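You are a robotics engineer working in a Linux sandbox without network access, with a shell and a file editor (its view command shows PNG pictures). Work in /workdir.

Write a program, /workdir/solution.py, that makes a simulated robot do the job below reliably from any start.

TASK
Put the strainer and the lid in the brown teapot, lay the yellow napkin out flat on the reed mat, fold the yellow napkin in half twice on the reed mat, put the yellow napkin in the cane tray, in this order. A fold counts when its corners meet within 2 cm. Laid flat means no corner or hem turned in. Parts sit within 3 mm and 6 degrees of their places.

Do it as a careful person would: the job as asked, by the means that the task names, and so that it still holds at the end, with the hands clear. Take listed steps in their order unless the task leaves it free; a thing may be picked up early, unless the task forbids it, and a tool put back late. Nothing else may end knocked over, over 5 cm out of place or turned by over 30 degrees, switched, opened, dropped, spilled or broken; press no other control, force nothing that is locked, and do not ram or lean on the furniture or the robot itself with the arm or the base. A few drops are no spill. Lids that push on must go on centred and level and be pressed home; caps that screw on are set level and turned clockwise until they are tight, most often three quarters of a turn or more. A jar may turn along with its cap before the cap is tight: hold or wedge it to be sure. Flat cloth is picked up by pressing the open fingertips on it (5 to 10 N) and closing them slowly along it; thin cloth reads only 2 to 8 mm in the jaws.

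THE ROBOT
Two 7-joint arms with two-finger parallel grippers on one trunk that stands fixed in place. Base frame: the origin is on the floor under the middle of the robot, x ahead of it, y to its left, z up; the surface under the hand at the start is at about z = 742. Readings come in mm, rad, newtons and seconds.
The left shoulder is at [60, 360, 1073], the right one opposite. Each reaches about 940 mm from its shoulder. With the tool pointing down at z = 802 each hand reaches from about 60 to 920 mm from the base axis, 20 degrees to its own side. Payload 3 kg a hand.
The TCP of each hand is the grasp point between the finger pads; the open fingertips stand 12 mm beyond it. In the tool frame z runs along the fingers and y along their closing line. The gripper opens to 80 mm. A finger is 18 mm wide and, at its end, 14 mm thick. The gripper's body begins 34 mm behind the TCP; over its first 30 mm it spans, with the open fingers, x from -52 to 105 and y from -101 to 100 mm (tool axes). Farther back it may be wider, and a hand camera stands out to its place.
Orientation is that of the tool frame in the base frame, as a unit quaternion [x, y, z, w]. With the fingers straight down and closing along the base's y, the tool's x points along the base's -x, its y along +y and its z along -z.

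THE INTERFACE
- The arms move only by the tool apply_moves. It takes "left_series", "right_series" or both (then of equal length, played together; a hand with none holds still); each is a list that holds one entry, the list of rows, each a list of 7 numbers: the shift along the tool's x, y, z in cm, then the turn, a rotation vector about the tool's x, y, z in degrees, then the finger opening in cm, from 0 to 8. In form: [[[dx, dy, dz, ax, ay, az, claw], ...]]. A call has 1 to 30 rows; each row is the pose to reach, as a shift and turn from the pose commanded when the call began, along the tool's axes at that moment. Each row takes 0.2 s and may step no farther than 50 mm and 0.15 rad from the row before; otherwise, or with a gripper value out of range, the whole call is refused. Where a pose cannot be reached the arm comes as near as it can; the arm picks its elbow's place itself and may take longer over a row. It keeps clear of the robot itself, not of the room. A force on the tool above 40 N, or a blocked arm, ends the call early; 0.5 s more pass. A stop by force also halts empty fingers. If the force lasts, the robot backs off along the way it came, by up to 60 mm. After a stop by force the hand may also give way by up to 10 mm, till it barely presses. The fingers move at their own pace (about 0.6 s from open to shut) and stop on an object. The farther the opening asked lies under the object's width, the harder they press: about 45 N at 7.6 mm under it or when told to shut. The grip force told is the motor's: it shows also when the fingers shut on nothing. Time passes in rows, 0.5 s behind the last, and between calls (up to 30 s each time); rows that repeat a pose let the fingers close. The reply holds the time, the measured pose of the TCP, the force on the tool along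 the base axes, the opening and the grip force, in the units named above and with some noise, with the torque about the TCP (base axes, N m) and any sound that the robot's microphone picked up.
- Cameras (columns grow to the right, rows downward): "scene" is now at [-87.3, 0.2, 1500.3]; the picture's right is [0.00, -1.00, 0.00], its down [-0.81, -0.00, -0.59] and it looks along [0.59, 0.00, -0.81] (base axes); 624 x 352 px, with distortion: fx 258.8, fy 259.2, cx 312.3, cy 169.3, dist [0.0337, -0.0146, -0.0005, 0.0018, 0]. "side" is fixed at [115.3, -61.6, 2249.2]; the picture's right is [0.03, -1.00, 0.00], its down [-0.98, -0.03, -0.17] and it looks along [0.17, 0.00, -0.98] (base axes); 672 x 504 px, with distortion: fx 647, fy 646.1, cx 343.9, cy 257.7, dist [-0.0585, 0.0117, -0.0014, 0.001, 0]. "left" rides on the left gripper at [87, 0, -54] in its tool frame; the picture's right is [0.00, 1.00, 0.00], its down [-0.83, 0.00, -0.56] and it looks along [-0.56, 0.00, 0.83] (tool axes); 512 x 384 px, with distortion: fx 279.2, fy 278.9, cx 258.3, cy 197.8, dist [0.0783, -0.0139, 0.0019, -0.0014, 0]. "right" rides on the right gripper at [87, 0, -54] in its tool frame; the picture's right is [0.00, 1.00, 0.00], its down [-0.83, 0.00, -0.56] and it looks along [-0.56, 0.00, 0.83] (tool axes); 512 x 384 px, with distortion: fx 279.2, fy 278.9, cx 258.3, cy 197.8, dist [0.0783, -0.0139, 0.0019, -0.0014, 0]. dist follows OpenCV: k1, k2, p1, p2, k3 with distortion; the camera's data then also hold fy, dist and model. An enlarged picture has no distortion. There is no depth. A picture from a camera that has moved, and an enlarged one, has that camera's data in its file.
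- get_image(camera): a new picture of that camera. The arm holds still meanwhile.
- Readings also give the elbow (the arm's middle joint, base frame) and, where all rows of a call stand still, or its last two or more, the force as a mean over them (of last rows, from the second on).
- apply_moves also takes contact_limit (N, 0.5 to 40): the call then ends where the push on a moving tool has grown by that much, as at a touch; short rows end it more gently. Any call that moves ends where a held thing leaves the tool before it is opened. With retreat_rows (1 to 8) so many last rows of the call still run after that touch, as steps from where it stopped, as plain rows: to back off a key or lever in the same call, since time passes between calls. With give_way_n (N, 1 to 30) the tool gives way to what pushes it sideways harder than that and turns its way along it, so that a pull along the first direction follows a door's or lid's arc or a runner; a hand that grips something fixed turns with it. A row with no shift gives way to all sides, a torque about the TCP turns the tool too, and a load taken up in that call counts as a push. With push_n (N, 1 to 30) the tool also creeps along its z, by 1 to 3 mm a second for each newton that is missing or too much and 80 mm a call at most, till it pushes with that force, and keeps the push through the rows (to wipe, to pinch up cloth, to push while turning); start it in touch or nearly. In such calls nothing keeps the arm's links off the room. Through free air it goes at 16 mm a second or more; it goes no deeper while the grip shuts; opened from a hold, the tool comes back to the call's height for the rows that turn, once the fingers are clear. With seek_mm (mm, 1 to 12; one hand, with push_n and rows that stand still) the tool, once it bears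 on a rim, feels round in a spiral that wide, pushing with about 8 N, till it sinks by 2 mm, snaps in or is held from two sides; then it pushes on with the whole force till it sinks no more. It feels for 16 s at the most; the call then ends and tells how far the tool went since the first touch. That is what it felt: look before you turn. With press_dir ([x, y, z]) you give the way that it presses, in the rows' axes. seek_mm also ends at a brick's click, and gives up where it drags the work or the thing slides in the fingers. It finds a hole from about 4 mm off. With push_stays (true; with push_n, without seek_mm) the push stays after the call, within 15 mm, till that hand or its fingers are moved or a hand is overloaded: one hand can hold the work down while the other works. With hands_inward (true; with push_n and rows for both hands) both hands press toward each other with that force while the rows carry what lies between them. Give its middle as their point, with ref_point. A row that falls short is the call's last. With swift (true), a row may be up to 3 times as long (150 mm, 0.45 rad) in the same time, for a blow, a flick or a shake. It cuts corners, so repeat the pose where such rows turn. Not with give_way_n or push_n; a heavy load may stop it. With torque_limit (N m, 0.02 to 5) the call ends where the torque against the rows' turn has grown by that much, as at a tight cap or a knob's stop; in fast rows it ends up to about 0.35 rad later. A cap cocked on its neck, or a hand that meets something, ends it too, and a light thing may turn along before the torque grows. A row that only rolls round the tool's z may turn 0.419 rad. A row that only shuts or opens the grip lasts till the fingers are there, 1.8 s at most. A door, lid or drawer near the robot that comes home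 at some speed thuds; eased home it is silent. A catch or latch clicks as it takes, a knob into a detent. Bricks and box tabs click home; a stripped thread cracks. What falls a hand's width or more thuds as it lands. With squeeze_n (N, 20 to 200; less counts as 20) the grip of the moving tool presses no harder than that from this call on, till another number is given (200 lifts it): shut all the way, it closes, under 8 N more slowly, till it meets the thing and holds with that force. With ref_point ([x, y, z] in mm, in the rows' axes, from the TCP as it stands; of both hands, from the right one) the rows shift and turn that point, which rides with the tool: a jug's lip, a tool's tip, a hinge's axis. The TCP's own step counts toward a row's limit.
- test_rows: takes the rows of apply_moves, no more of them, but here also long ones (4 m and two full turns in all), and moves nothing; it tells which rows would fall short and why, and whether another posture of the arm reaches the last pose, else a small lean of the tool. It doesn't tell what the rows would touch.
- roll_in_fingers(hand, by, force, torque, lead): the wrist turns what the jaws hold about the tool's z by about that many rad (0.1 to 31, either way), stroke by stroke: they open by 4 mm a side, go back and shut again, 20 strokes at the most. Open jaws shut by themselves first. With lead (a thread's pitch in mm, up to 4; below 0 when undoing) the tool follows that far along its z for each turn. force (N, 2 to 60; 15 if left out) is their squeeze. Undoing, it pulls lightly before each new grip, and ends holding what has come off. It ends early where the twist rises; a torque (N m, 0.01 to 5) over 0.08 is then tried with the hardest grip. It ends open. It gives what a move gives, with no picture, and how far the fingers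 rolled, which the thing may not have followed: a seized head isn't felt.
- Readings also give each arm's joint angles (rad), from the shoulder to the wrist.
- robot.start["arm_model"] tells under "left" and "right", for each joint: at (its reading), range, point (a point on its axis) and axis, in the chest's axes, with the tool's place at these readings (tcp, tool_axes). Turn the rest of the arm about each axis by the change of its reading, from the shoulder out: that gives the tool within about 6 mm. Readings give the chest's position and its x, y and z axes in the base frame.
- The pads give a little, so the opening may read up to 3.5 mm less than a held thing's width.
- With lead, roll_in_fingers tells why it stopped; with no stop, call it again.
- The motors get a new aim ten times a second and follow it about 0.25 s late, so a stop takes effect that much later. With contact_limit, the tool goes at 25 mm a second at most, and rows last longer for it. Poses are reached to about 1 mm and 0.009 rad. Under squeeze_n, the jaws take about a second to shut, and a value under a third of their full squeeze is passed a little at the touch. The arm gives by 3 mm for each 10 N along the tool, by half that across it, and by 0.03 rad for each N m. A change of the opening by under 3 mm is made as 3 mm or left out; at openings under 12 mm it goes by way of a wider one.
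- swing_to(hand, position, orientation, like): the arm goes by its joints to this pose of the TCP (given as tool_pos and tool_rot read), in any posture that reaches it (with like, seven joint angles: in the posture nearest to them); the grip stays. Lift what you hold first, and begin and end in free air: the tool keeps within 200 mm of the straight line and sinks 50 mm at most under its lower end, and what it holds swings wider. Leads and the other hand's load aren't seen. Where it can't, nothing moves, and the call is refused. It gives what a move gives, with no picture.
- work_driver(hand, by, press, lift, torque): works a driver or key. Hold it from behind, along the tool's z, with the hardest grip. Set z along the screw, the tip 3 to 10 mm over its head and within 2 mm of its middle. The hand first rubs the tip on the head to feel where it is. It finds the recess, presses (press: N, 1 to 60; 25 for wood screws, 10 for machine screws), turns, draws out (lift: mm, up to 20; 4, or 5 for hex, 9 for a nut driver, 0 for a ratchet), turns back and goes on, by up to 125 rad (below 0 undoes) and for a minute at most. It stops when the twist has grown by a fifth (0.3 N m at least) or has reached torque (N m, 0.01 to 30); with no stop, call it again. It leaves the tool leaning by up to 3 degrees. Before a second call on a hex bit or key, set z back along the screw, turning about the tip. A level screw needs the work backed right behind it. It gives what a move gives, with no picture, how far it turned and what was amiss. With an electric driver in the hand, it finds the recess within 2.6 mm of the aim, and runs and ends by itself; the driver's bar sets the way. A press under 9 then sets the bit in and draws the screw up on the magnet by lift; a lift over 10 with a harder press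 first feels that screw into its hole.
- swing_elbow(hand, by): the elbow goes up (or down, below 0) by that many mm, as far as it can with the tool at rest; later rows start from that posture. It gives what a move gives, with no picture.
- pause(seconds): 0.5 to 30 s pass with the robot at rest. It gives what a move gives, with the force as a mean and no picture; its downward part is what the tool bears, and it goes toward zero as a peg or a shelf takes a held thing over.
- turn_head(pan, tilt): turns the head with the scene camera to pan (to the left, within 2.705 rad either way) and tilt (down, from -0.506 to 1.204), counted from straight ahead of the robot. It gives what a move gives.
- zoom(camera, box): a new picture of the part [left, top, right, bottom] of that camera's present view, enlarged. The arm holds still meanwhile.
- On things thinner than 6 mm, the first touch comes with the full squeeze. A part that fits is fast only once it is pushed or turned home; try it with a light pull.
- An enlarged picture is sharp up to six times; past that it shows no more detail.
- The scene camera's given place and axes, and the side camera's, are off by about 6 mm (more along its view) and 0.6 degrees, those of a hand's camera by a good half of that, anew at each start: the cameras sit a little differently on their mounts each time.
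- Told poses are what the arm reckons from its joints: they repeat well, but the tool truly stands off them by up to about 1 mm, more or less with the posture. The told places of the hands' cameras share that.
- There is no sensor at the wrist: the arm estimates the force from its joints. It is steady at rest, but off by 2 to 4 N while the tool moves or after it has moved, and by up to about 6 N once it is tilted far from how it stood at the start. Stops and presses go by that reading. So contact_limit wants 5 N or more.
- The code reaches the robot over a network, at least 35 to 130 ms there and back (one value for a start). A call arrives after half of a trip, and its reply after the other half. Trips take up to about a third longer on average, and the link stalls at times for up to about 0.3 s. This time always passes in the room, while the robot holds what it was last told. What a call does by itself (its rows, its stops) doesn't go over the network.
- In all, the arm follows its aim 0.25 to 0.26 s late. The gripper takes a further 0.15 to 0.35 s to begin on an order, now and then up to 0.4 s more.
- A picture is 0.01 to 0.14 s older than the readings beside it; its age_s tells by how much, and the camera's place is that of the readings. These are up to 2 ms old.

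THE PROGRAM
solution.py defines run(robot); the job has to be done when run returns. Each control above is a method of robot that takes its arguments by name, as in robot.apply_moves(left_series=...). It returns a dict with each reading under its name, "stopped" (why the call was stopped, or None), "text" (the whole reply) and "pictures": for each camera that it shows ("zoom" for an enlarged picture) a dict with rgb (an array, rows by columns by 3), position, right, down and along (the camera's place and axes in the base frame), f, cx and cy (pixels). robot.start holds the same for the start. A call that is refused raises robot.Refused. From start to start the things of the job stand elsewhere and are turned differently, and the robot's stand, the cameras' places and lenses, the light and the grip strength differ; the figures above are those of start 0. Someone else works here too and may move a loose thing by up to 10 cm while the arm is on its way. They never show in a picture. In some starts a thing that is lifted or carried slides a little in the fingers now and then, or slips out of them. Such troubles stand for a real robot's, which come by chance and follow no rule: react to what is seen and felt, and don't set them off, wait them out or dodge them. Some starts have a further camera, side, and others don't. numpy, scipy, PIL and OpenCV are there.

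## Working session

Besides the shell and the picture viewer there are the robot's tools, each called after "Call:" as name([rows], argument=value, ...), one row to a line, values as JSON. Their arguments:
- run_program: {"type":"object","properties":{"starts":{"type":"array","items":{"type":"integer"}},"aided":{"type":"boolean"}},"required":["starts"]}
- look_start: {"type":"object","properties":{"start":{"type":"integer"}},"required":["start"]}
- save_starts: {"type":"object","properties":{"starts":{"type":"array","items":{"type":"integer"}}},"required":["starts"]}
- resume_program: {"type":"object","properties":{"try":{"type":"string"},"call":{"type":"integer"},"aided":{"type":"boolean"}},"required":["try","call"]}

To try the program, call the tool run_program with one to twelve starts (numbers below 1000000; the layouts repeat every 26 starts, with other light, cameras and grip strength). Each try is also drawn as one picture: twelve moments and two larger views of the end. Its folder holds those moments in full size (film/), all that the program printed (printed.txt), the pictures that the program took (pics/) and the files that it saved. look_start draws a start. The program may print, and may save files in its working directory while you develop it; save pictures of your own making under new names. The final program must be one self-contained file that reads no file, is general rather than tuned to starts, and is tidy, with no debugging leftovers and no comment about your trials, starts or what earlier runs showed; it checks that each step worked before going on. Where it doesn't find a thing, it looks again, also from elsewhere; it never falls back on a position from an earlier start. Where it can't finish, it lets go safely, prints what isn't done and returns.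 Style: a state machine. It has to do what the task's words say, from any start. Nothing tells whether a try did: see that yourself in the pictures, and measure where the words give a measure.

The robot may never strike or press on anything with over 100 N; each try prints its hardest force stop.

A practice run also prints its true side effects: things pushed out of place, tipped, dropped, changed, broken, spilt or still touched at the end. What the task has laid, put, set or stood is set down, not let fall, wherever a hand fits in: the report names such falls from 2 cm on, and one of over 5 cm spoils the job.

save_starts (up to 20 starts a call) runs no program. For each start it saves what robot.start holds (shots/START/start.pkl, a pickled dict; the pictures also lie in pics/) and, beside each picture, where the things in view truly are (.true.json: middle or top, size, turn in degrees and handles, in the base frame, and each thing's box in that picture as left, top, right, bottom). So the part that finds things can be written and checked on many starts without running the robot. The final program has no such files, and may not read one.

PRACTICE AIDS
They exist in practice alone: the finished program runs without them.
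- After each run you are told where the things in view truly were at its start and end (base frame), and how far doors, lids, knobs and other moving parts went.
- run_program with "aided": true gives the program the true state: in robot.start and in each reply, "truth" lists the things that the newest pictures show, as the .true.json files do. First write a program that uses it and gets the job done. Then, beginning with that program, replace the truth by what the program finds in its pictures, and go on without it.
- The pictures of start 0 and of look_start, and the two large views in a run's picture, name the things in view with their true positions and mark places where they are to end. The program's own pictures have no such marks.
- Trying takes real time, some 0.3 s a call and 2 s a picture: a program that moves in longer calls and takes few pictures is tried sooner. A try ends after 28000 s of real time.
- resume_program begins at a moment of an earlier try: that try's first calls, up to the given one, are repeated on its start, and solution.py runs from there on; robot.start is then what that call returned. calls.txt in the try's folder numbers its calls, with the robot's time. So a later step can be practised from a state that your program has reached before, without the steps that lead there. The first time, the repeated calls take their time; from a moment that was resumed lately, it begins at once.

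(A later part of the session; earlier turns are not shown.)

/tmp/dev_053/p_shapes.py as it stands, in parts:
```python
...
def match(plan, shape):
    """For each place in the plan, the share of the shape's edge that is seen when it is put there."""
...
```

Call:
run_program(starts=[1040,1042,1044,1045,1048,1050,1054,1056,1060,1061,1063,1065])

```text
start 1040: the program ran to its end; ended at 1478 s after 589 calls; force stops 0; side effects: none; picture: runs/086_start1040/film.png
truly, at the start (base frame, mm): teapot strainer middle [595.0, 253.0, 768.0], turned -26.0 degrees; brown teapot lid middle [694.0, 322.0, 756.0], turned -24.0 degrees; yellow napkin middle [403.0, 375.0, 759.0], its own corners [[319.0, 367.0, 741.0], [335.0, 291.0, 741.0], [491.0, 331.0, 741.0], [369.0, 393.0, 760.0]], 21% lying open; reed mat top [465.0, -20.0, 742.0], turned 0.0 degrees; tea tray top [447.0, -370.0, 745.0], turned -90.0 degrees; brown teapot middle [570.0, -370.0, 785.0], turned -90.0 degrees; cane tray middle [447.0, -370.0, 751.0], turned -90.0 degrees
truly, at the end (base frame, mm): teapot strainer middle [571.0, -373.0, 808.0], turned -26.0 degrees; brown teapot lid middle [571.0, -374.0, 846.0], turned -25.0 degrees; yellow napkin middle [391.0, -367.0, 750.0], its own corners [[460.0, -299.0, 758.0], [449.0, -301.0, 762.0], [437.0, -295.0, 751.0], [457.0, -288.0, 746.0]], 26% lying open; reed mat top [465.0, -20.0, 742.0], turned 0.0 degrees; tea tray top [447.0, -370.0, 745.0], turned -90.0 degrees; brown teapot middle [570.0, -371.0, 785.0], turned -90.0 degrees; cane tray middle [447.0, -370.0, 751.0], turned -90.0 degrees
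 iron
431 s: spread
437 s: smooth
437 s: comb
447 s: centre
453 s: spread
458 s: smooth
458 s: comb
468 s: centre
475 s: spread
481 s: smooth
481 s: iron
492 s: spread
498 s: smooth
498 s: fold once
520 s: spread
526 s: smooth
526 s: tauten
534 s: spread
539 s: smooth
539 s: fold once
567 s: check fold
The corners look 11 mm apart.
571 s: turn strip
584 s: check fold
The corners look 11 mm apart.
588 s: fold again
619 s: check fold
The corners look 21 mm apart.
627 s: start over
651 s: spread
654 s: choose hanging
654 s: drag
678 s: spread
681 s: choose hanging
681 s: lay
703 s: spread
714 s: smooth
714 s: tauten
723 s: spread
728 s: smooth
728 s: iron
738 s: spread
744 s: smooth
744 s: iron
753 s: spread
758 s: smooth
758 s: tauten
767 s: spread
773 s: smooth
773 s: fold once
800 s: check fold
The corners look 7 mm apart.
805 s: turn strip
816 s: check fold
The corners look 7 mm apart.
820 s: fold again
850 s: check fold
The corners look 15 mm apart.
859 s: stow
886 s: check stowed
The corners look 21 mm apart.
895 s: start over
915 s: spread
924 s: choose hanging
924 s: peel
944 s: spread
947 s: choose hanging
947 s: lay
972 s: spread
982 s: smooth
982 s: tauten
991 s: spread
997 s: smooth
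997 s: comb
1009 s: centre
1017 s: spread
1032 s: smooth
1032 s: comb
1041 s: centre
1046 s: spread
1051 s: smooth
1051 s: comb
1060 s: centre
1065 s: spread
1069 s: smooth
1069 s: iron
1078 s: spread
1083 s: smooth
1083 s: iron
1093 s: spread
1099 s: smooth
1099 s: iron
1109 s: spread
1115 s: smooth
1115 s: comb
1125 s: centre
1130 s: spread
1135 s: smooth
1135 s: lay again
1135 s: choose hanging
1135 s: lay
1156 s: spread
1162 s: smooth
1162 s: comb
1171 s: centre
1176 s: spread
1182 s: smooth
1182 s: iron
1192 s: spread
1198 s: smooth
1198 s: iron
1209 s: spread
1214 s: smooth
1214 s: lay again
1214 s: choose hanging
1214 s: lay
1238 s: spread
1242 s: smooth
1242 s: iron
1252 s: spread
1257 s: smooth
1257 s: iron
1266 s: spread
1273 s: smooth
1273 s: comb
1283 s: centre
1290 s: spread
1294 s: smooth
1294 s: comb
1305 s: centre
1311 s: spread
1315 s: smooth
1315 s: iron
1325 s: spread
1331 s: smooth
1331 s: iron
1341 s: spread
1347 s: smooth
1347 s: tauten
1356 s: spread
1362 s: smooth
1362 s: fold once
1389 s: check fold
The corners look 13 mm apart.
1394 s: turn strip
1405 s: check fold
The corners look 12 mm apart.
1410 s: fold again
1437 s: check fold
The corners look 9 mm apart.
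1445 s: stow
1472 s: check stowed
The corners look 15 mm apart.
All steps are done.

start 1042: the program ran to its end; ended at 387 s after 193 calls; force stops 0; side effects: none; picture: runs/086_start1042/film.png
truly, at the start (base frame, mm): teapot strainer middle [825.0, 313.0, 768.0], turned -67.0 degrees; brown teapot lid middle [873.0, 181.0, 756.0], turned 48.0 degrees; yellow napkin middle [636.0, 244.0, 759.0], its own corners [[555.0, 237.0, 741.0], [596.0, 149.0, 741.0], [758.0, 221.0, 741.0], [583.0, 259.0, 760.0]], 23% lying open; reed mat top [715.0, -120.0, 742.0], turned 0.0 degrees; tea tray top [697.0, -470.0, 745.0], turned -90.0 degrees; cane tray middle [697.0, -470.0, 751.0], turned -90.0 degrees; brown teapot middle [820.0, -470.0, 785.0], turned -90.0 degrees
truly, at the end (base frame, mm): teapot strainer middle [819.0, -473.0, 808.0], turned -64.0 degrees; brown teapot lid middle [819.0, -473.0, 846.0], turned 48.0 degrees; yellow napkin middle [653.0, -474.0, 750.0], its own corners [[726.0, -417.0, 747.0], [718.0, -396.0, 756.0], [725.0, -413.0, 757.0], [719.0, -404.0, 746.0]], 25% lying open; reed mat top [715.0, -120.0, 742.0], turned 0.0 degrees; tea tray top [697.0, -470.0, 745.0], turned -90.0 degrees; cane tray middle [697.0, -470.0, 751.0], turned -90.0 degrees; brown teapot middle [820.0, -470.0, 785.0], turned -90.0 degrees
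0 s: survey
22 s: find part
26 s: pick part
34 s: set part on mat
44 s: pick part
49 s: pick part
56 s: seat part
71 s: check seat
73 s: find part
77 s: pick part
89 s: set part on mat
97 s: pick part
110 s: seat part
123 s: check seat
126 s: spread
129 s: choose hanging
129 s: drag
152 s: spread
155 s: choose hanging
155 s: lay
174 s: spread
178 s: choose hanging
178 s: lay
202 s: spread
208 s: choose hanging
208 s: lay
232 s: spread
238 s: smooth
238 s: iron
248 s: spread
254 s: smooth
254 s: tauten
262 s: spread
266 s: smooth
266 s: fold once
291 s: check fold
The corners look 11 mm apart.
296 s: turn strip
306 s: check fold
The corners look 11 mm apart.
311 s: fold again
338 s: check fold
The corners look 20 mm apart.
355 s: stow
382 s: check stowed
The corners look 14 mm apart.
All steps are done.

start 1044: the program ran to its end; ended at 1254 s after 551 calls; force stops 0; side effects: none; picture: runs/086_start1044/film.png
truly, at the start (base frame, mm): teapot strainer middle [833.0, 142.0, 768.0], turned -125.0 degrees; brown teapot lid middle [658.0, 359.0, 756.0], turned 4.0 degrees; yellow napkin middle [462.0, 347.0, 756.0], its own corners [[361.0, 366.0, 741.0], [413.0, 297.0, 741.0], [560.0, 298.0, 741.0], [485.0, 425.0, 747.0]], 27% lying open; reed mat top [515.0, -20.0, 742.0], turned 0.0 degrees; tea tray top [497.0, -370.0, 745.0], turned -90.0 degrees; brown teapot middle [620.0, -370.0, 785.0], turned -90.0 degrees; cane tray middle [497.0, -370.0, 751.0], turned -90.0 degrees
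truly, at the end (base frame, mm): teapot strainer middle [619.0, -373.0, 808.0], turned -124.0 degrees; brown teapot lid middle [620.0, -373.0, 846.0], turned 4.0 degrees; yellow napkin middle [456.0, -363.0, 750.0], its own corners [[528.0, -293.0, 747.0], [521.0, -308.0, 761.0], [527.0, -314.0, 753.0], [526.0, -293.0, 749.0]], 24% lying open; reed mat top [515.0, -20.0, 742.0], turned 0.0 degrees; tea tray top [497.0, -370.0, 745.0], turned -90.0 degrees; brown teapot middle [621.0, -372.0, 785.0], turned -92.0 degrees; cane tray middle [497.0, -370.0, 751.0], turned -90.0 degrees
omb
280 s: centre
287 s: spread
292 s: smooth
292 s: iron
302 s: spread
308 s: smooth
308 s: lay again
308 s: choose hanging
308 s: lay
326 s: spread
335 s: smooth
335 s: comb
346 s: centre
354 s: spread
358 s: smooth
358 s: comb
367 s: centre
372 s: spread
377 s: smooth
377 s: comb
387 s: centre
394 s: spread
398 s: smooth
398 s: iron
407 s: spread
411 s: smooth
411 s: iron
420 s: spread
424 s: smooth
424 s: fold once
450 s: check fold
The corners look 11 mm apart.
454 s: turn strip
464 s: check fold
The corners look 9 mm apart.
468 s: fold again
496 s: check fold
The corners look 31 mm apart.
501 s: start over
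518 s: spread
521 s: choose hanging
521 s: lay
539 s: spread
542 s: choose hanging
542 s: lay
563 s: spread
572 s: choose hanging
572 s: lay
595 s: spread
599 s: smooth
599 s: comb
610 s: centre
616 s: spread
620 s: smooth
620 s: comb
629 s: centre
634 s: spread
639 s: smooth
639 s: iron
647 s: spread
652 s: smooth
652 s: iron
662 s: spread
667 s: smooth
667 s: comb
678 s: centre
684 s: spread
688 s: smooth
688 s: iron
698 s: spread
706 s: choose hanging
706 s: lay
730 s: spread
736 s: smooth
736 s: comb
746 s: centre
752 s: spread
757 s: smooth
757 s: comb
767 s: centre
773 s: spread
778 s: smooth
778 s: iron
786 s: spread
792 s: smooth
792 s: iron
802 s: spread
808 s: smooth
808 s: iron
818 s: spread
823 s: smooth
823 s: comb
833 s: centre
839 s: spread
844 s: smooth
844 s: lay again
844 s: choose hanging
844 s: lay
867 s: spread
874 s: smooth
874 s: comb
885 s: centre
891 s: spread
896 s: smooth
896 s: comb
906 s: centre
912 s: spread
916 s: smooth
916 s: comb
926 s: centre
933 s: spread
937 s: smooth
937 s: comb
947 s: centre
953 s: spread
958 s: smooth
958 s: lay again
958 s: choose hanging
958 s: lay
978 s: spread
984 s: smooth
984 s: comb
994 s: centre
1001 s: spread
1007 s: smooth
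1007 s: comb
1017 s: centre
1023 s: spread
1027 s: smooth
1027 s: iron
1037 s: spread
1043 s: smooth
1043 s: comb
1053 s: centre
1059 s: spread
1063 s: smooth
1063 s: lay again
1063 s: choose hanging
1063 s: lay
1084 s: spread
1090 s: smooth
1090 s: comb
1100 s: centre
1106 s: spread
1110 s: smooth
1110 s: iron
1120 s: spread
1126 s: smooth
1126 s: tauten
1133 s: spread
1137 s: smooth
1137 s: fold once
1168 s: check fold
The corners look 8 mm apart.
1172 s: turn strip
1182 s: check fold
The corners look 9 mm apart.
1187 s: fold again
1214 s: check fold
The corners look 7 mm apart.
1222 s: stow
1249 s: check stowed
The corners look 12 mm apart.
All steps are done.

start 1045: the program ran to its end; ended at 1572 s after 658 calls; force stops 0; side effects: none; picture: runs/086_start1045/film.png
truly, at the start (base frame, mm): teapot strainer middle [739.0, 324.0, 768.0], turned 4.0 degrees; brown teapot lid middle [672.0, 449.0, 756.0], turned 21.0 degrees; yellow napkin middle [452.0, 451.0, 761.0], its own corners [[372.0, 447.0, 749.0], [439.0, 372.0, 741.0], [556.0, 428.0, 741.0], [403.0, 488.0, 764.0]], 21% lying open; reed mat top [515.0, 80.0, 742.0], turned 0.0 degrees; tea tray top [497.0, -270.0, 745.0], turned -90.0 degrees; brown teapot middle [620.0, -270.0, 785.0], turned -90.0 degrees; cane tray middle [497.0, -270.0, 751.0], turned -90.0 degrees
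truly, at the end (base frame, mm): teapot strainer middle [621.0, -273.0, 808.0], turned 4.0 degrees; brown teapot lid middle [621.0, -274.0, 846.0], turned 21.0 degrees; yellow napkin middle [577.0, 60.0, 745.0], its own corners [[441.0, -91.0, 743.0], [721.0, -68.0, 750.0], [690.0, 193.0, 743.0], [431.0, 193.0, 745.0]], 91% lying open; reed mat top [515.0, 80.0, 742.0], turned 0.0 degrees; tea tray top [497.0, -270.0, 745.0], turned -90.0 degrees; brown teapot middle [620.0, -270.0, 785.0], turned -90.0 degrees; cane tray middle [497.0, -270.0, 751.0], turned -90.0 degrees
spread
534 s: choose hanging
534 s: peel
559 s: spread
564 s: choose hanging
564 s: peel
588 s: spread
592 s: choose hanging
592 s: peel
617 s: spread
620 s: choose hanging
620 s: peel
645 s: spread
650 s: choose hanging
650 s: peel
676 s: spread
679 s: choose hanging
679 s: lay
700 s: spread
706 s: choose hanging
706 s: peel
733 s: spread
738 s: choose hanging
738 s: lay
757 s: spread
761 s: choose hanging
761 s: drag
782 s: spread
785 s: choose hanging
785 s: lay
804 s: spread
809 s: choose hanging
809 s: lay
832 s: spread
840 s: smooth
840 s: tauten
849 s: spread
854 s: smooth
854 s: comb
865 s: centre
872 s: spread
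878 s: smooth
878 s: comb
888 s: centre
893 s: spread
898 s: smooth
898 s: iron
908 s: spread
914 s: smooth
914 s: comb
923 s: centre
928 s: spread
933 s: smooth
933 s: iron
942 s: spread
946 s: smooth
946 s: iron
957 s: spread
963 s: smooth
963 s: lay again
963 s: choose hanging
963 s: lay
982 s: spread
992 s: choose hanging
992 s: lay
1014 s: spread
1023 s: choose hanging
1023 s: lay
1042 s: spread
1046 s: smooth
1046 s: comb
1056 s: centre
1062 s: spread
1068 s: smooth
1068 s: iron
1079 s: spread
1085 s: smooth
1085 s: lay again
1085 s: choose hanging
1085 s: lay
1109 s: spread
1113 s: smooth
1113 s: comb
1123 s: centre
1129 s: spread
1134 s: smooth
1134 s: lay again
1134 s: choose hanging
1134 s: lay
1156 s: spread
1162 s: smooth
1162 s: comb
1172 s: centre
1178 s: spread
1182 s: smooth
1182 s: iron
1193 s: spread
1199 s: smooth
1199 s: lay again
1199 s: choose hanging
1199 s: lay
1222 s: spread
1228 s: smooth
1228 s: comb
1238 s: centre
1245 s: spread
1250 s: smooth
1250 s: iron
1259 s: spread
1263 s: smooth
1263 s: comb
1274 s: centre
1280 s: spread
1285 s: smooth
1285 s: iron
1294 s: spread
1299 s: smooth
1299 s: iron
1299 s: turn round
1308 s: spread
1314 s: smooth
1314 s: iron
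1324 s: spread
1330 s: smooth
1330 s: lay again
1330 s: choose hanging
1330 s: lay
1349 s: spread
1353 s: smooth
1353 s: fold once
1384 s: check fold
The corners look 13 mm apart.
1388 s: turn strip
1399 s: check fold
The corners look 12 mm apart.
1404 s: fold again
1437 s: check fold
The corners look 14 mm apart.
1448 s: stow
1476 s: check stowed
The corners look 31 mm apart.
1488 s: start over
1514 s: spread
1517 s: choose hanging
1517 s: peel
1544 s: spread
1546 s: choose hanging
1546 s: lay
1565 s: spread
1568 s: smooth
Stopped: smoothing the napkin did not work.
Not done: lay the napkin out flat; fold the napkin in half twice; put the napkin in the tray.

start 1048: the program ran to its end; ended at 360 s after 190 calls; force stops 0; side effects: none; picture: runs/086_start1048/film.png
truly, at the start (base frame, mm): teapot strainer middle [732.0, 92.0, 768.0], turned 63.0 degrees; brown teapot lid middle [740.0, 213.0, 756.0], turned 169.0 degrees; yellow napkin middle [536.0, 123.0, 760.0], its own corners [[453.0, 118.0, 746.0], [526.0, 56.0, 741.0], [651.0, 123.0, 741.0], [497.0, 148.0, 768.0]], 21% lying open; reed mat top [615.0, -220.0, 742.0], turned 0.0 degrees; tea tray top [597.0, -570.0, 745.0], turned -90.0 degrees
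truly, at the end (base frame, mm): teapot strainer middle [719.0, -573.0, 808.0], turned 60.0 degrees; brown teapot lid middle [719.0, -573.0, 846.0], turned 169.0 degrees; yellow napkin middle [552.0, -570.0, 750.0], its own corners [[625.0, -498.0, 754.0], [611.0, -513.0, 756.0], [619.0, -499.0, 746.0], [626.0, -513.0, 746.0]], 24% lying open; reed mat top [615.0, -220.0, 742.0], turned 0.0 degrees; tea tray top [597.0, -570.0, 745.0], turned -90.0 degrees; brown teapot middle [720.0, -570.0, 785.0], turned -90.0 degrees; cane tray middle [597.0, -570.0, 751.0], turned -90.0 degrees
0 s: survey
19 s: find part
23 s: pick part
32 s: set part on mat
34 s: part slipped
35 s: find part
38 s: pick part
48 s: seat part
63 s: check seat
66 s: find part
70 s: pick part
73 s: pick part
81 s: set part on mat
89 s: pick part
100 s: seat part
103 s: part slipped
104 s: find part
109 s: pick part
120 s: seat part
132 s: check seat
135 s: spread
139 s: choose hanging
139 s: drag
160 s: spread
163 s: choose hanging
163 s: lay
182 s: spread
186 s: choose hanging
186 s: lay
210 s: spread
216 s: smooth
216 s: tauten
216 s: spread
218 s: smooth
218 s: tauten
227 s: spread
232 s: smooth
232 s: tauten
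232 s: spread
234 s: smooth
234 s: tauten
234 s: spread
236 s: smooth
236 s: tauten
236 s: spread
237 s: smooth
237 s: fold once
264 s: check fold
The corners look 15 mm apart.
268 s: turn strip
278 s: check fold
The corners look 15 mm apart.
290 s: fold again
318 s: check fold
The corners look 15 mm apart.
327 s: stow
355 s: check stowed
The corners look 12 mm apart.
All steps are done.

start 1050: the program ran to its end; ended at 1550 s after 689 calls; force stops 1, the hardest at 40 N; side effects: none; picture: runs/086_start1050/film.png
truly, at the start (base frame, mm): teapot strainer middle [781.0, 136.0, 768.0], turned -49.0 degrees; brown teapot lid middle [664.0, 358.0, 756.0], turned -110.0 degrees; yellow napkin middle [449.0, 343.0, 753.0], its own corners [[361.0, 374.0, 741.0], [368.0, 289.0, 741.0], [568.0, 335.0, 741.0], [421.0, 388.0, 777.0]], 29% lying open; reed mat top [515.0, 30.0, 742.0], turned 0.0 degrees; tea tray top [497.0, -320.0, 745.0], turned -90.0 degrees; cane tray middle [497.0, -320.0, 751.0], turned -90.0 degrees
truly, at the end (base frame, mm): teapot strainer middle [621.0, -323.0, 808.0], turned -8.0 degrees; brown teapot lid middle [621.0, -324.0, 846.0], turned -110.0 degrees; yellow napkin middle [440.0, -318.0, 751.0], its own corners [[491.0, -239.0, 747.0], [486.0, -242.0, 747.0], [493.0, -227.0, 756.0], [478.0, -240.0, 748.0]], 25% lying open; reed mat top [515.0, 30.0, 742.0], turned 0.0 degrees; tea tray top [497.0, -320.0, 745.0], turned -90.0 degrees; brown teapot middle [621.0, -321.0, 785.0], turned -90.0 degrees; cane tray middle [497.0, -320.0, 751.0], turned -90.0 degrees
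lay again
536 s: choose hanging
536 s: lay
548 s: spread
553 s: smooth
553 s: comb
563 s: centre
569 s: spread
573 s: smooth
573 s: comb
584 s: centre
591 s: spread
595 s: smooth
595 s: iron
604 s: spread
609 s: smooth
609 s: lay again
609 s: choose hanging
609 s: lay
630 s: spread
638 s: smooth
638 s: comb
646 s: centre
652 s: spread
656 s: smooth
656 s: iron
666 s: spread
672 s: smooth
672 s: lay again
672 s: choose hanging
672 s: lay
693 s: spread
700 s: smooth
700 s: iron
710 s: spread
716 s: smooth
716 s: fold once
746 s: check fold
The napkin does not lie folded.
750 s: start over
768 s: spread
771 s: choose hanging
771 s: lay
791 s: spread
796 s: choose hanging
796 s: lay
818 s: spread
829 s: choose hanging
829 s: drag
847 s: spread
850 s: choose hanging
850 s: lay
868 s: spread
872 s: choose hanging
872 s: lay
892 s: spread
898 s: smooth
898 s: comb
906 s: centre
912 s: spread
916 s: smooth
916 s: iron
927 s: spread
935 s: smooth
935 s: comb
945 s: centre
951 s: spread
956 s: smooth
956 s: comb
965 s: centre
970 s: spread
974 s: smooth
974 s: iron
984 s: spread
990 s: smooth
990 s: comb
1001 s: centre
1007 s: spread
1011 s: smooth
1011 s: tauten
1019 s: spread
1023 s: smooth
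1023 s: fold once
1048 s: check fold
The corners look 6 mm apart.
1053 s: turn strip
1064 s: check fold
The corners look 6 mm apart.
1069 s: fold again
1080 s: check fold
The corners look 16 mm apart.
1087 s: fold again
1118 s: check fold
The corners look 19 mm apart.
1127 s: stow
1154 s: check stowed
The corners look 23 mm apart.
1157 s: start over
1176 s: spread
1179 s: choose hanging
1179 s: peel
1198 s: spread
1204 s: choose hanging
1204 s: drag
1228 s: spread
1231 s: choose hanging
1231 s: lay
1252 s: spread
1258 s: choose hanging
1258 s: lay
1278 s: spread
1284 s: choose hanging
1284 s: lay
1302 s: spread
1306 s: smooth
1306 s: comb
1316 s: centre
1322 s: spread
1328 s: smooth
1328 s: comb
1338 s: centre
1345 s: spread
1350 s: smooth
1350 s: iron
1358 s: spread
1363 s: smooth
1363 s: comb
1372 s: centre
1377 s: spread
1382 s: smooth
1382 s: iron
1392 s: spread
1397 s: smooth
1397 s: iron
1407 s: spread
1413 s: smooth
1413 s: tauten
1420 s: spread
1424 s: smooth
1424 s: fold once
1450 s: check fold
The corners look 7 mm apart.
1454 s: turn strip
1465 s: check fold
The corners look 7 mm apart.
1470 s: fold again
1502 s: check fold
The corners look 23 mm apart.
1512 s: stow
1537 s: check stowed
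The corners look 25 mm apart.
Not done: bring the napkin's corners within 20 mm.

start 1054: the program ran to its end; ended at 394 s after 182 calls; force stops 0; side effects: none; picture: runs/086_start1054/film.png
truly, at the start (base frame, mm): teapot strainer middle [752.0, 294.0, 768.0], turned -12.0 degrees; brown teapot lid middle [891.0, 312.0, 756.0], turned -159.0 degrees; yellow napkin middle [546.0, 314.0, 760.0], its own corners [[459.0, 313.0, 741.0], [513.0, 248.0, 741.0], [636.0, 261.0, 748.0], [536.0, 359.0, 774.0]], 22% lying open; reed mat top [615.0, -20.0, 742.0], turned 0.0 degrees; tea tray top [597.0, -370.0, 745.0], turned -90.0 degrees; brown teapot middle [720.0, -370.0, 785.0], turned -90.0 degrees; cane tray middle [597.0, -370.0, 751.0], turned -90.0 degrees
truly, at the end (base frame, mm): teapot strainer middle [721.0, -374.0, 808.0], turned -12.0 degrees; brown teapot lid middle [721.0, -375.0, 846.0], turned -159.0 degrees; yellow napkin middle [551.0, -370.0, 749.0], its own corners [[481.0, -306.0, 746.0], [478.0, -313.0, 761.0], [478.0, -300.0, 761.0], [483.0, -306.0, 748.0]], 24% lying open; reed mat top [615.0, -20.0, 742.0], turned 0.0 degrees; tea tray top [597.0, -370.0, 745.0], turned -90.0 degrees; cane tray middle [597.0, -370.0, 751.0], turned -90.0 degrees; brown teapot middle [720.0, -371.0, 785.0], turned -90.0 degrees
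0 s: survey
18 s: find part
21 s: pick part
30 s: set part on mat
38 s: pick part
48 s: seat part
62 s: check seat
64 s: find part
68 s: pick part
80 s: set part on mat
89 s: pick part
102 s: seat part
114 s: check seat
117 s: spread
121 s: choose hanging
121 s: drag
142 s: spread
148 s: choose hanging
148 s: lay
170 s: spread
177 s: choose hanging
177 s: lay
184 s: spread
195 s: choose hanging
195 s: lay
214 s: spread
219 s: smooth
219 s: comb
230 s: centre
238 s: spread
242 s: smooth
242 s: iron
251 s: spread
256 s: smooth
256 s: tauten
264 s: spread
270 s: smooth
270 s: fold once
297 s: check fold
The corners look 7 mm apart.
301 s: turn strip
311 s: check fold
The corners look 7 mm apart.
315 s: fold again
348 s: check fold
The corners look 12 mm apart.
359 s: stow
385 s: check stowed
The corners look 8 mm apart.
All steps are done.

start 1056: the program ran to its end; ended at 352 s after 172 calls; force stops 0; side effects: none; picture: runs/086_start1056/film.png
truly, at the start (base frame, mm): teapot strainer middle [662.0, 177.0, 768.0], turned 173.0 degrees; brown teapot lid middle [601.0, 382.0, 756.0], turned 26.0 degrees; yellow napkin middle [404.0, 242.0, 757.0], its own corners [[313.0, 250.0, 741.0], [328.0, 173.0, 741.0], [507.0, 198.0, 741.0], [406.0, 322.0, 762.0]], 24% lying open; reed mat top [465.0, -70.0, 742.0], turned 0.0 degrees; tea tray top [447.0, -420.0, 745.0], turned -90.0 degrees; brown teapot middle [570.0, -420.0, 785.0], turned -90.0 degrees; cane tray middle [447.0, -420.0, 751.0], turned -90.0 degrees
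truly, at the end (base frame, mm): teapot strainer middle [570.0, -423.0, 808.0], turned 173.0 degrees; brown teapot lid middle [569.0, -423.0, 846.0], turned 26.0 degrees; yellow napkin middle [400.0, -418.0, 750.0], its own corners [[474.0, -341.0, 748.0], [467.0, -355.0, 757.0], [465.0, -352.0, 746.0], [467.0, -351.0, 748.0]], 26% lying open; reed mat top [465.0, -70.0, 742.0], turned 0.0 degrees; tea tray top [447.0, -420.0, 745.0], turned -90.0 degrees; brown teapot middle [570.0, -421.0, 785.0], turned -90.0 degrees; cane tray middle [447.0, -420.0, 751.0], turned -90.0 degrees
0 s: survey
19 s: find part
23 s: pick part
31 s: pick part
34 s: pick part
42 s: set part on mat
49 s: pick part
60 s: seat part
73 s: check seat
76 s: find part
80 s: pick part
89 s: set part on mat
97 s: pick part
109 s: seat part
121 s: check seat
124 s: spread
128 s: choose hanging
128 s: drag
152 s: spread
155 s: choose hanging
155 s: lay
174 s: spread
177 s: choose hanging
177 s: lay
197 s: spread
202 s: smooth
202 s: iron
214 s: spread
221 s: smooth
221 s: tauten
228 s: spread
232 s: smooth
232 s: fold once
258 s: check fold
The corners look 5 mm apart.
262 s: turn strip
273 s: check fold
The corners look 5 mm apart.
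279 s: fold again
311 s: check fold
The corners look 13 mm apart.
319 s: stow
346 s: check stowed
The corners look 18 mm apart.
All steps are done.

start 1060: the program ran to its end; ended at 406 s after 202 calls; force stops 2, the hardest at 40 N; side effects: none; picture: runs/086_start1060/film.png
truly, at the start (base frame, mm): teapot strainer middle [611.0, 85.0, 768.0], turned 77.0 degrees; brown teapot lid middle [685.0, 240.0, 756.0], turned 33.0 degrees; yellow napkin middle [364.0, 175.0, 760.0], its own corners [[280.0, 174.0, 741.0], [346.0, 110.0, 741.0], [493.0, 150.0, 748.0], [318.0, 192.0, 772.0]], 26% lying open; reed mat top [465.0, -170.0, 742.0], turned 0.0 degrees; tea tray top [447.0, -520.0, 745.0], turned -90.0 degrees; brown teapot middle [570.0, -520.0, 785.0], turned -90.0 degrees
truly, at the end (base frame, mm): teapot strainer middle [571.0, -524.0, 808.0], turned 78.0 degrees; brown teapot lid middle [570.0, -524.0, 846.0], turned 33.0 degrees; yellow napkin middle [394.0, -517.0, 750.0], its own corners [[463.0, -451.0, 756.0], [463.0, -450.0, 746.0], [463.0, -450.0, 747.0], [458.0, -448.0, 756.0]], 24% lying open; reed mat top [465.0, -170.0, 742.0], turned 0.0 degrees; tea tray top [447.0, -520.0, 745.0], turned -90.0 degrees; brown teapot middle [571.0, -522.0, 785.0], turned -90.0 degrees; cane tray middle [447.0, -520.0, 751.0], turned -90.0 degrees
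0 s: survey
19 s: find part
23 s: pick part
33 s: seat part
48 s: check seat
51 s: find part
54 s: pick part
63 s: set part on mat
70 s: pick part
83 s: seat part
96 s: check seat
98 s: spread
102 s: choose hanging
102 s: drag
125 s: spread
128 s: choose hanging
128 s: lay
148 s: spread
158 s: choose hanging
158 s: lay
182 s: spread
191 s: smooth
191 s: tauten
191 s: spread
193 s: smooth
193 s: tauten
193 s: spread
195 s: smooth
195 s: lay again
195 s: choose hanging
195 s: lay
209 s: spread
217 s: smooth
217 s: tauten
223 s: spread
233 s: smooth
233 s: tauten
233 s: spread
235 s: smooth
235 s: lay again
235 s: choose hanging
235 s: lay
256 s: spread
263 s: smooth
263 s: iron
274 s: spread
281 s: smooth
281 s: fold once
310 s: check fold
The corners look 11 mm apart.
316 s: turn strip
327 s: check fold
The corners look 12 mm apart.
333 s: fold again
361 s: check fold
The corners look 9 mm apart.
373 s: stow
401 s: check stowed
The corners look 7 mm apart.
All steps are done.

start 1061: the program ran to its end; ended at 1568 s after 651 calls; force stops 0; side effects: none; picture: runs/086_start1061/film.png
truly, at the start (base frame, mm): teapot strainer middle [659.0, 201.0, 768.0], turned 101.0 degrees; brown teapot lid middle [637.0, 369.0, 756.0], turned 126.0 degrees; yellow napkin middle [389.0, 237.0, 756.0], its own corners [[298.0, 250.0, 741.0], [321.0, 169.0, 742.0], [470.0, 173.0, 741.0], [431.0, 331.0, 741.0]], 26% lying open; reed mat top [465.0, -70.0, 742.0], turned 0.0 degrees; tea tray top [447.0, -420.0, 745.0], turned -90.0 degrees; brown teapot middle [570.0, -420.0, 785.0], turned -90.0 degrees; cane tray middle [447.0, -420.0, 751.0], turned -90.0 degrees
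truly, at the end (base frame, mm): teapot strainer middle [570.0, -423.0, 808.0], turned 101.0 degrees; brown teapot lid middle [571.0, -424.0, 846.0], turned 126.0 degrees; yellow napkin middle [506.0, -25.0, 744.0], its own corners [[652.0, 117.0, 743.0], [646.0, -179.0, 743.0], [358.0, -155.0, 748.0], [371.0, 110.0, 743.0]], 93% lying open; reed mat top [465.0, -70.0, 742.0], turned 0.0 degrees; tea tray top [447.0, -420.0, 745.0], turned -90.0 degrees; brown teapot middle [570.0, -421.0, 785.0], turned -90.0 degrees; cane tray middle [447.0, -420.0, 751.0], turned -90.0 degrees
g
656 s: lay
679 s: spread
683 s: smooth
683 s: tauten
696 s: spread
703 s: smooth
703 s: comb
703 s: turn round
713 s: spread
717 s: smooth
717 s: comb
717 s: turn round
729 s: spread
735 s: smooth
735 s: comb
746 s: centre
752 s: spread
759 s: smooth
759 s: comb
770 s: centre
776 s: spread
782 s: smooth
782 s: iron
793 s: spread
801 s: smooth
801 s: comb
812 s: centre
818 s: spread
823 s: smooth
823 s: lay again
823 s: choose hanging
823 s: lay
846 s: spread
849 s: smooth
849 s: comb
859 s: centre
864 s: spread
871 s: smooth
871 s: iron
881 s: spread
889 s: smooth
889 s: comb
900 s: centre
906 s: spread
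913 s: smooth
913 s: iron
922 s: spread
927 s: smooth
927 s: lay again
927 s: choose hanging
927 s: lay
948 s: spread
954 s: smooth
954 s: comb
965 s: centre
971 s: spread
978 s: smooth
978 s: iron
987 s: spread
992 s: smooth
992 s: iron
1002 s: spread
1008 s: smooth
1008 s: comb
1008 s: turn round
1019 s: spread
1025 s: smooth
1025 s: comb
1035 s: centre
1042 s: spread
1046 s: smooth
1046 s: iron
1056 s: spread
1066 s: smooth
1066 s: tauten
1073 s: spread
1077 s: smooth
1077 s: comb
1088 s: centre
1094 s: spread
1099 s: smooth
1099 s: lay again
1099 s: choose hanging
1099 s: lay
1125 s: spread
1129 s: smooth
1129 s: iron
1138 s: spread
1143 s: smooth
1143 s: tauten
1150 s: spread
1154 s: smooth
1154 s: fold once
1186 s: check fold
The corners look 9 mm apart.
1190 s: turn strip
1201 s: check fold
The corners look 6 mm apart.
1206 s: fold again
1206 s: turn strip
1215 s: check fold
The corners look 8 mm apart.
1221 s: fold again
1249 s: check fold
The corners look 22 mm apart.
1256 s: start over
1276 s: spread
1279 s: choose hanging
1279 s: drag
1301 s: spread
1307 s: choose hanging
1307 s: drag
1331 s: spread
1334 s: choose hanging
1334 s: lay
1352 s: spread
1356 s: choose hanging
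1356 s: lay
1375 s: spread
1383 s: smooth
1383 s: comb
1395 s: centre
1402 s: spread
1410 s: smooth
1410 s: iron
1420 s: spread
1424 s: smooth
1424 s: comb
1435 s: centre
1441 s: spread
1446 s: smooth
1446 s: comb
1456 s: centre
1462 s: spread
1467 s: smooth
1467 s: comb
1467 s: turn round
1477 s: spread
1483 s: smooth
1483 s: iron
1493 s: spread
1498 s: smooth
1498 s: lay again
1498 s: choose hanging
1498 s: lay
1521 s: spread
1525 s: smooth
1525 s: comb
1536 s: centre
1543 s: spread
1550 s: smooth
1550 s: iron
1559 s: spread
1563 s: smooth
Stopped: smoothing the napkin did not work.
Not done: lay the napkin out flat; fold the napkin in half twice; put the napkin in the tray.

start 1063: the program ran to its end; ended at 404 s after 194 calls; force stops 0; side effects: none; picture: runs/086_start1063/film.png
truly, at the start (base frame, mm): teapot strainer middle [726.0, 97.0, 768.0], turned 149.0 degrees; brown teapot lid middle [822.0, 150.0, 756.0], turned 92.0 degrees; yellow napkin middle [517.0, 185.0, 761.0], its own corners [[441.0, 194.0, 741.0], [501.0, 117.0, 741.0], [632.0, 175.0, 741.0], [493.0, 278.0, 756.0]], 22% lying open; reed mat top [565.0, -170.0, 742.0], turned 0.0 degrees; tea tray top [547.0, -520.0, 745.0], turned -90.0 degrees; brown teapot middle [670.0, -520.0, 785.0], turned -90.0 degrees
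truly, at the end (base frame, mm): teapot strainer middle [671.0, -523.0, 808.0], turned 157.0 degrees; brown teapot lid middle [670.0, -523.0, 846.0], turned 92.0 degrees; yellow napkin middle [495.0, -516.0, 749.0], its own corners [[566.0, -443.0, 752.0], [567.0, -447.0, 755.0], [572.0, -462.0, 758.0], [563.0, -444.0, 750.0]], 25% lying open; reed mat top [565.0, -170.0, 742.0], turned 0.0 degrees; tea tray top [547.0, -520.0, 745.0], turned -90.0 degrees; brown teapot middle [672.0, -520.0, 785.0], turned -90.0 degrees; cane tray middle [547.0, -520.0, 751.0], turned -90.0 degrees
0 s: survey
18 s: find part
22 s: pick part
30 s: pick part
32 s: pick part
40 s: set part on mat
47 s: pick part
57 s: seat part
71 s: check seat
73 s: find part
77 s: pick part
90 s: set part on mat
97 s: pick part
110 s: seat part
123 s: check seat
126 s: spread
129 s: choose hanging
129 s: drag
151 s: spread
158 s: choose hanging
158 s: lay
175 s: spread
179 s: choose hanging
179 s: lay
199 s: spread
206 s: smooth
206 s: comb
216 s: centre
223 s: spread
228 s: smooth
228 s: iron
237 s: spread
242 s: smooth
242 s: iron
251 s: spread
255 s: smooth
255 s: comb
265 s: centre
271 s: spread
275 s: smooth
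275 s: tauten
284 s: spread
289 s: smooth
289 s: fold once
316 s: check fold
The corners look 7 mm apart.
320 s: turn strip
330 s: check fold
The corners look 8 mm apart.
335 s: fold again
362 s: check fold
The corners look 9 mm apart.
371 s: stow
398 s: check stowed
The corners look 14 mm apart.
All steps are done.

start 1065: the program ran to its end; ended at 1570 s after 756 calls; force stops 0; side effects: none; picture: runs/086_start1065/film.png
truly, at the start (base frame, mm): teapot strainer middle [794.0, 28.0, 768.0], turned -100.0 degrees; brown teapot lid middle [895.0, 57.0, 756.0], turned 172.0 degrees; yellow napkin middle [602.0, 105.0, 759.0], its own corners [[505.0, 102.0, 741.0], [543.0, 33.0, 741.0], [682.0, 47.0, 742.0], [584.0, 124.0, 776.0]], 23% lying open; reed mat top [665.0, -270.0, 742.0], turned 0.0 degrees; tea tray top [647.0, -620.0, 745.0], turned -90.0 degrees; cane tray middle [647.0, -620.0, 751.0], turned -90.0 degrees
truly, at the end (base frame, mm): teapot strainer middle [772.0, -623.0, 808.0], turned -103.0 degrees; brown teapot lid middle [773.0, -623.0, 846.0], turned 173.0 degrees; yellow napkin middle [689.0, -228.0, 748.0], its own corners [[767.0, -77.0, 743.0], [613.0, -235.0, 743.0], [751.0, -390.0, 744.0], [556.0, -253.0, 743.0]], 47% lying open; reed mat top [665.0, -270.0, 742.0], turned 0.0 degrees; tea tray top [647.0, -620.0, 745.0], turned -90.0 degrees; cane tray middle [647.0, -620.0, 751.0], turned -90.0 degrees; brown teapot middle [771.0, -620.0, 785.0], turned -90.0 degrees
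s: lay
736 s: spread
742 s: smooth
742 s: comb
742 s: turn round
754 s: spread
760 s: smooth
760 s: comb
770 s: centre
776 s: spread
780 s: smooth
780 s: iron
789 s: spread
794 s: smooth
794 s: iron
803 s: spread
808 s: smooth
808 s: iron
818 s: spread
823 s: smooth
823 s: tauten
831 s: spread
836 s: smooth
836 s: iron
844 s: spread
849 s: smooth
849 s: fold once
876 s: check fold
The corners look 12 mm apart.
880 s: turn strip
880 s: start over
901 s: spread
904 s: choose hanging
904 s: lay
922 s: spread
928 s: choose hanging
928 s: lay
950 s: spread
956 s: choose hanging
956 s: lay
983 s: spread
990 s: smooth
990 s: comb
999 s: centre
1005 s: spread
1009 s: smooth
1009 s: iron
1019 s: spread
1025 s: smooth
1025 s: iron
1025 s: turn round
1036 s: spread
1041 s: smooth
1041 s: tauten
1041 s: spread
1043 s: smooth
1043 s: tauten
1043 s: spread
1044 s: smooth
1044 s: iron
1054 s: spread
1060 s: smooth
1060 s: iron
1068 s: spread
1073 s: smooth
1073 s: comb
1073 s: turn round
1084 s: spread
1088 s: smooth
1088 s: fold once
1119 s: check fold
The corners look 13 mm apart.
1124 s: turn strip
1135 s: check fold
The corners look 13 mm apart.
1140 s: fold again
1172 s: check fold
The corners look 26 mm apart.
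1177 s: start over
1196 s: spread
1199 s: choose hanging
1199 s: lay
1218 s: spread
1222 s: smooth
1222 s: iron
1222 s: turn round
1233 s: spread
1238 s: smooth
1238 s: iron
1245 s: spread
1253 s: smooth
1253 s: comb
1253 s: turn round
1264 s: spread
1270 s: smooth
1270 s: tauten
1270 s: spread
1272 s: smooth
1272 s: tauten
1272 s: spread
1273 s: smooth
1273 s: lay again
1273 s: choose hanging
1273 s: lay
1300 s: spread
1304 s: smooth
1304 s: comb
1304 s: turn round
1316 s: spread
1321 s: smooth
1321 s: iron
1321 s: turn round
1333 s: spread
1338 s: smooth
1338 s: iron
1347 s: spread
1352 s: smooth
1352 s: tauten
1360 s: spread
1365 s: smooth
1365 s: fold once
1365 s: draw near
1372 s: spread
1378 s: smooth
1378 s: fold once
1408 s: check fold
The corners look 15 mm apart.
1413 s: turn strip
1424 s: check fold
The corners look 17 mm apart.
1429 s: fold again
1461 s: check fold
The corners look 20 mm apart.
1471 s: stow
1497 s: check stowed
The corners look 29 mm apart.
1500 s: start over
1518 s: spread
1520 s: choose hanging
1520 s: lay
1539 s: spread
1544 s: choose hanging
1544 s: lay
1561 s: spread
1567 s: choose hanging
Stopped: spreading the napkin did not work.
Not done: lay the napkin out flat; fold the napkin in half twice; put the napkin in the tray.
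```

```bash
cd /workdir; ls runs/086_start1040 runs/086_start1040/pics | head -24; ls runs/086_start1040/pics | tail -4; cat runs/086_start1040/pics/$(ls runs/086_start1040/pics | grep json | tail -1); echo; for f in runs/08[02]*/log.txt; do grep -h "NAPKIN after stow\| END 5" $f | tail -2 | sed 's/.*open/open/' | cut -c1-130; done | head -24
```

```text
runs/086_start1040:
calls.txt
film
film.png
pics
printed.txt
solution.py

runs/086_start1040/pics:
000_left.json
000_left.png
000_right.json
000_right.png
000_scene.json
000_scene.png
000_side.json
000_side.png
001_scene.json
001_scene.png
003_right.json
003_right.png
006_right.json
006_right.png
008_left.json
639_right.json
639_right.png
649_zoom.json
649_zoom.png
{"position": [397.3, -369.4, 1172.3], "right": [0.0001, 1.0, -0.0023], "down": [0.9917, 0.0002, 0.1284], "along": [0.1284, -0.0024, -0.9917], "f": 343.0, "cx": 255.7, "cy": 236.1, "age_s": 0.036}
open 0.24 near 19 all 21 [[570, -352, 760], [558, -346, 746], [559, -342, 746], [561, -340, 746]] 
open 0.24 near 19 all 21 [[570, -352, 760], [558, -346, 746], [559, -342, 746], [561, -340, 746]]
open 0.24 near 18 all 18 [[626, -408, 752], [623, -410, 760], [616, -394, 757], [622, -409, 748]] 
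open 0.24 near 18 all 18 [[626, -408, 752], [623, -410, 760], [616, -394, 757], [622, -409, 748]]
open 0.26 near 9 all 30 [[673, -555, 762], [671, -564, 762], [670, -538, 748], [665, -542, 749]] 
open 0.26 near 9 all 30 [[673, -555, 762], [671, -564, 762], [670, -538, 748], [665, -542, 749]] 
open 0.24 near 12 all 18 [[619, -309, 748], [617, -299, 760], [617, -311, 758], [611, -309, 746]] 
open 0.24 near 12 all 18 [[619, -309, 748], [617, -299, 760], [617, -311, 758], [611, -309, 746]]
open 0.25 near 11 all 28 [[495, -227, 746], [488, -251, 759], [491, -240, 759], [499, -234, 749]] 
open 0.25 near 11 all 28 [[495, -227, 746], [488, -251, 759], [491, -240, 759], [499, -234, 749]]
open 0.25 near 16 all 24 [[463, -342, 758], [463, -358, 761], [460, -341, 750], [456, -336, 753]] 
open 0.25 near 16 all 24 [[463, -342, 758], [463, -358, 761], [460, -341, 750], [456, -336, 753]] 
open 0.25 near 10 all 18 [[632, -411, 751], [625, -414, 758], [624, -400, 746], [618, -401, 752]] 
open 0.25 near 10 all 18 [[632, -411, 751], [625, -414, 758], [624, -400, 746], [618, -401, 752]]
open 0.26 near 16 all 18 [[460, -344, 746], [458, -344, 753], [466, -342, 752], [465, -358, 757]] 
open 0.26 near 16 all 18 [[460, -344, 746], [458, -344, 753], [466, -342, 752], [465, -358, 757]]
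open 0.24 near 10 all 17 [[460, -464, 750], [466, -467, 757], [463, -476, 758], [462, -461, 750]] 
open 0.24 near 10 all 17 [[460, -464, 750], [466, -467, 757], [463, -476, 758], [462, -461, 750]]
open 0.26 near 16 all 25 [[337, -285, 748], [338, -289, 754], [329, -293, 748], [330, -308, 753]] 
open 0.25 near 11 all 19 [[714, -396, 759], [710, -406, 758], [711, -391, 746], [713, -395, 747]] 
open 0.24 near 14 all 16 [[511, -320, 759], [504, -313, 746], [518, -314, 746], [516, -311, 750]] 
open 0.25 near 7 all 11 [[383, -191, 754], [381, -197, 751], [385, -194, 748], [383, -202, 752]] 
open 0.25 near 7 all 18 [[623, -498, 746], [627, -497, 763], [626, -504, 762], [623, -501, 746]] 
open 0.25 near 11 all 21 [[521, -250, 764], [517, -257, 756], [522, -261, 746], [522, -258, 751]] 
```

```bash
cd /workdir; for s in 1040 1044 1045 1050 1061 1065; do echo "== $s"; python3 - $s <<'E'
import sys,re
out=[]
for l in open(f'/workdir/runs/086_start{sys.argv[1]}/printed.txt'):
    m=re.match(r'(\d+) s: (.*)',l)
    if m:
        if m[2] in('spread','smooth','choose hanging','centre','check fold','check stowed','find part','pick part','seat part','check seat','set part on mat'): continue
        out.append(m[2].replace(' ','_')+(f'@{m[1]}' if m[2] in('fold once','start over') else ''))
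    else: out.append('['+(re.findall(r'\d+',l) or ['x'])[0]+']')
print(*out)
E
done
```

```text
== 1040
survey drag lay lay iron tauten fold_once@239 [8] turn_strip [8] fold_again [12] stow [x] start_over@364 lay iron comb comb iron fold_once@498 tauten fold_once@539 [11] turn_strip [11] fold_again [21] start_over@627 drag lay tauten iron iron tauten fold_once@773 [7] turn_strip [7] fold_again [15] stow [21] start_over@895 peel lay tauten comb comb comb iron iron iron comb lay_again lay comb iron iron lay_again lay iron iron comb comb iron iron tauten fold_once@1362 [13] turn_strip [12] fold_again [9] stow [15] [x]
== 1044
survey drag lay lay comb iron lay_again lay comb iron lay_again lay comb comb comb iron iron fold_once@424 [11] turn_strip [9] fold_again [31] start_over@501 lay lay lay comb comb iron iron comb iron lay comb comb iron iron iron comb lay_again lay comb comb comb comb lay_again lay comb comb iron comb lay_again lay comb iron tauten fold_once@1137 [8] turn_strip [9] fold_again [7] stow [12] [x]
== 1045
survey drag lay lay tauten tauten lay_again lay lay comb comb tauten fold_once@345 [15] turn_strip [16] fold_again [20] stow [23] start_over@477 peel peel peel peel peel peel lay peel lay drag lay lay tauten comb comb iron comb iron iron lay_again lay lay lay comb iron lay_again lay comb lay_again lay comb iron lay_again lay comb iron comb iron iron turn_round iron lay_again lay fold_once@1353 [13] turn_strip [12] fold_again [14] stow [31] start_over@1488 peel lay [x] [x]
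== 1050
survey part_slipped drag drag lay lay tauten comb comb iron lay_again lay comb iron lay_again lay comb iron turn_round iron lay_again lay lay_again lay comb iron lay_again lay comb comb iron lay_again lay comb iron lay_again lay iron fold_once@716 [x] start_over@750 lay lay drag lay lay comb iron comb comb iron comb tauten fold_once@1023 [6] turn_strip [6] fold_again [16] fold_again [19] stow [23] start_over@1157 peel drag lay lay lay comb comb iron comb iron iron tauten fold_once@1424 [7] turn_strip [7] fold_again [23] stow [25] [20]
== 1061
survey drag drag lay lay lay lay comb iron comb comb comb comb lay_again lay iron iron tauten fold_once@478 [11] turn_strip [12] fold_again [15] stow [20] start_over@597 lay lay tauten comb turn_round comb turn_round comb comb iron comb lay_again lay comb iron comb iron lay_again lay comb iron iron comb turn_round comb iron tauten comb lay_again lay iron tauten fold_once@1154 [9] turn_strip [6] fold_again turn_strip [8] fold_again [22] start_over@1256 drag drag lay lay comb iron comb comb comb turn_round iron lay_again lay comb iron [x] [x]
== 1065
survey drag lay lay lay lay comb turn_round comb turn_round comb iron comb comb iron comb iron fold_once@420 [16] turn_strip start_over@453 lay tauten tauten lay_again lay iron iron tauten iron tauten fold_once@604 [6] turn_strip start_over@640 lay lay tauten tauten lay_again lay comb turn_round comb iron iron iron tauten iron fold_once@849 [12] turn_strip start_over@880 lay lay lay comb iron iron turn_round tauten tauten iron iron comb turn_round fold_once@1088 [13] turn_strip [13] fold_again [26] start_over@1177 lay iron turn_round iron comb turn_round tauten tauten lay_again lay comb turn_round iron turn_round iron tauten fold_once@1365 draw_near fold_once@1378 [15] turn_strip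 [17] fold_again [20] stow [29] start_over@1500 lay lay [x] [x]
```

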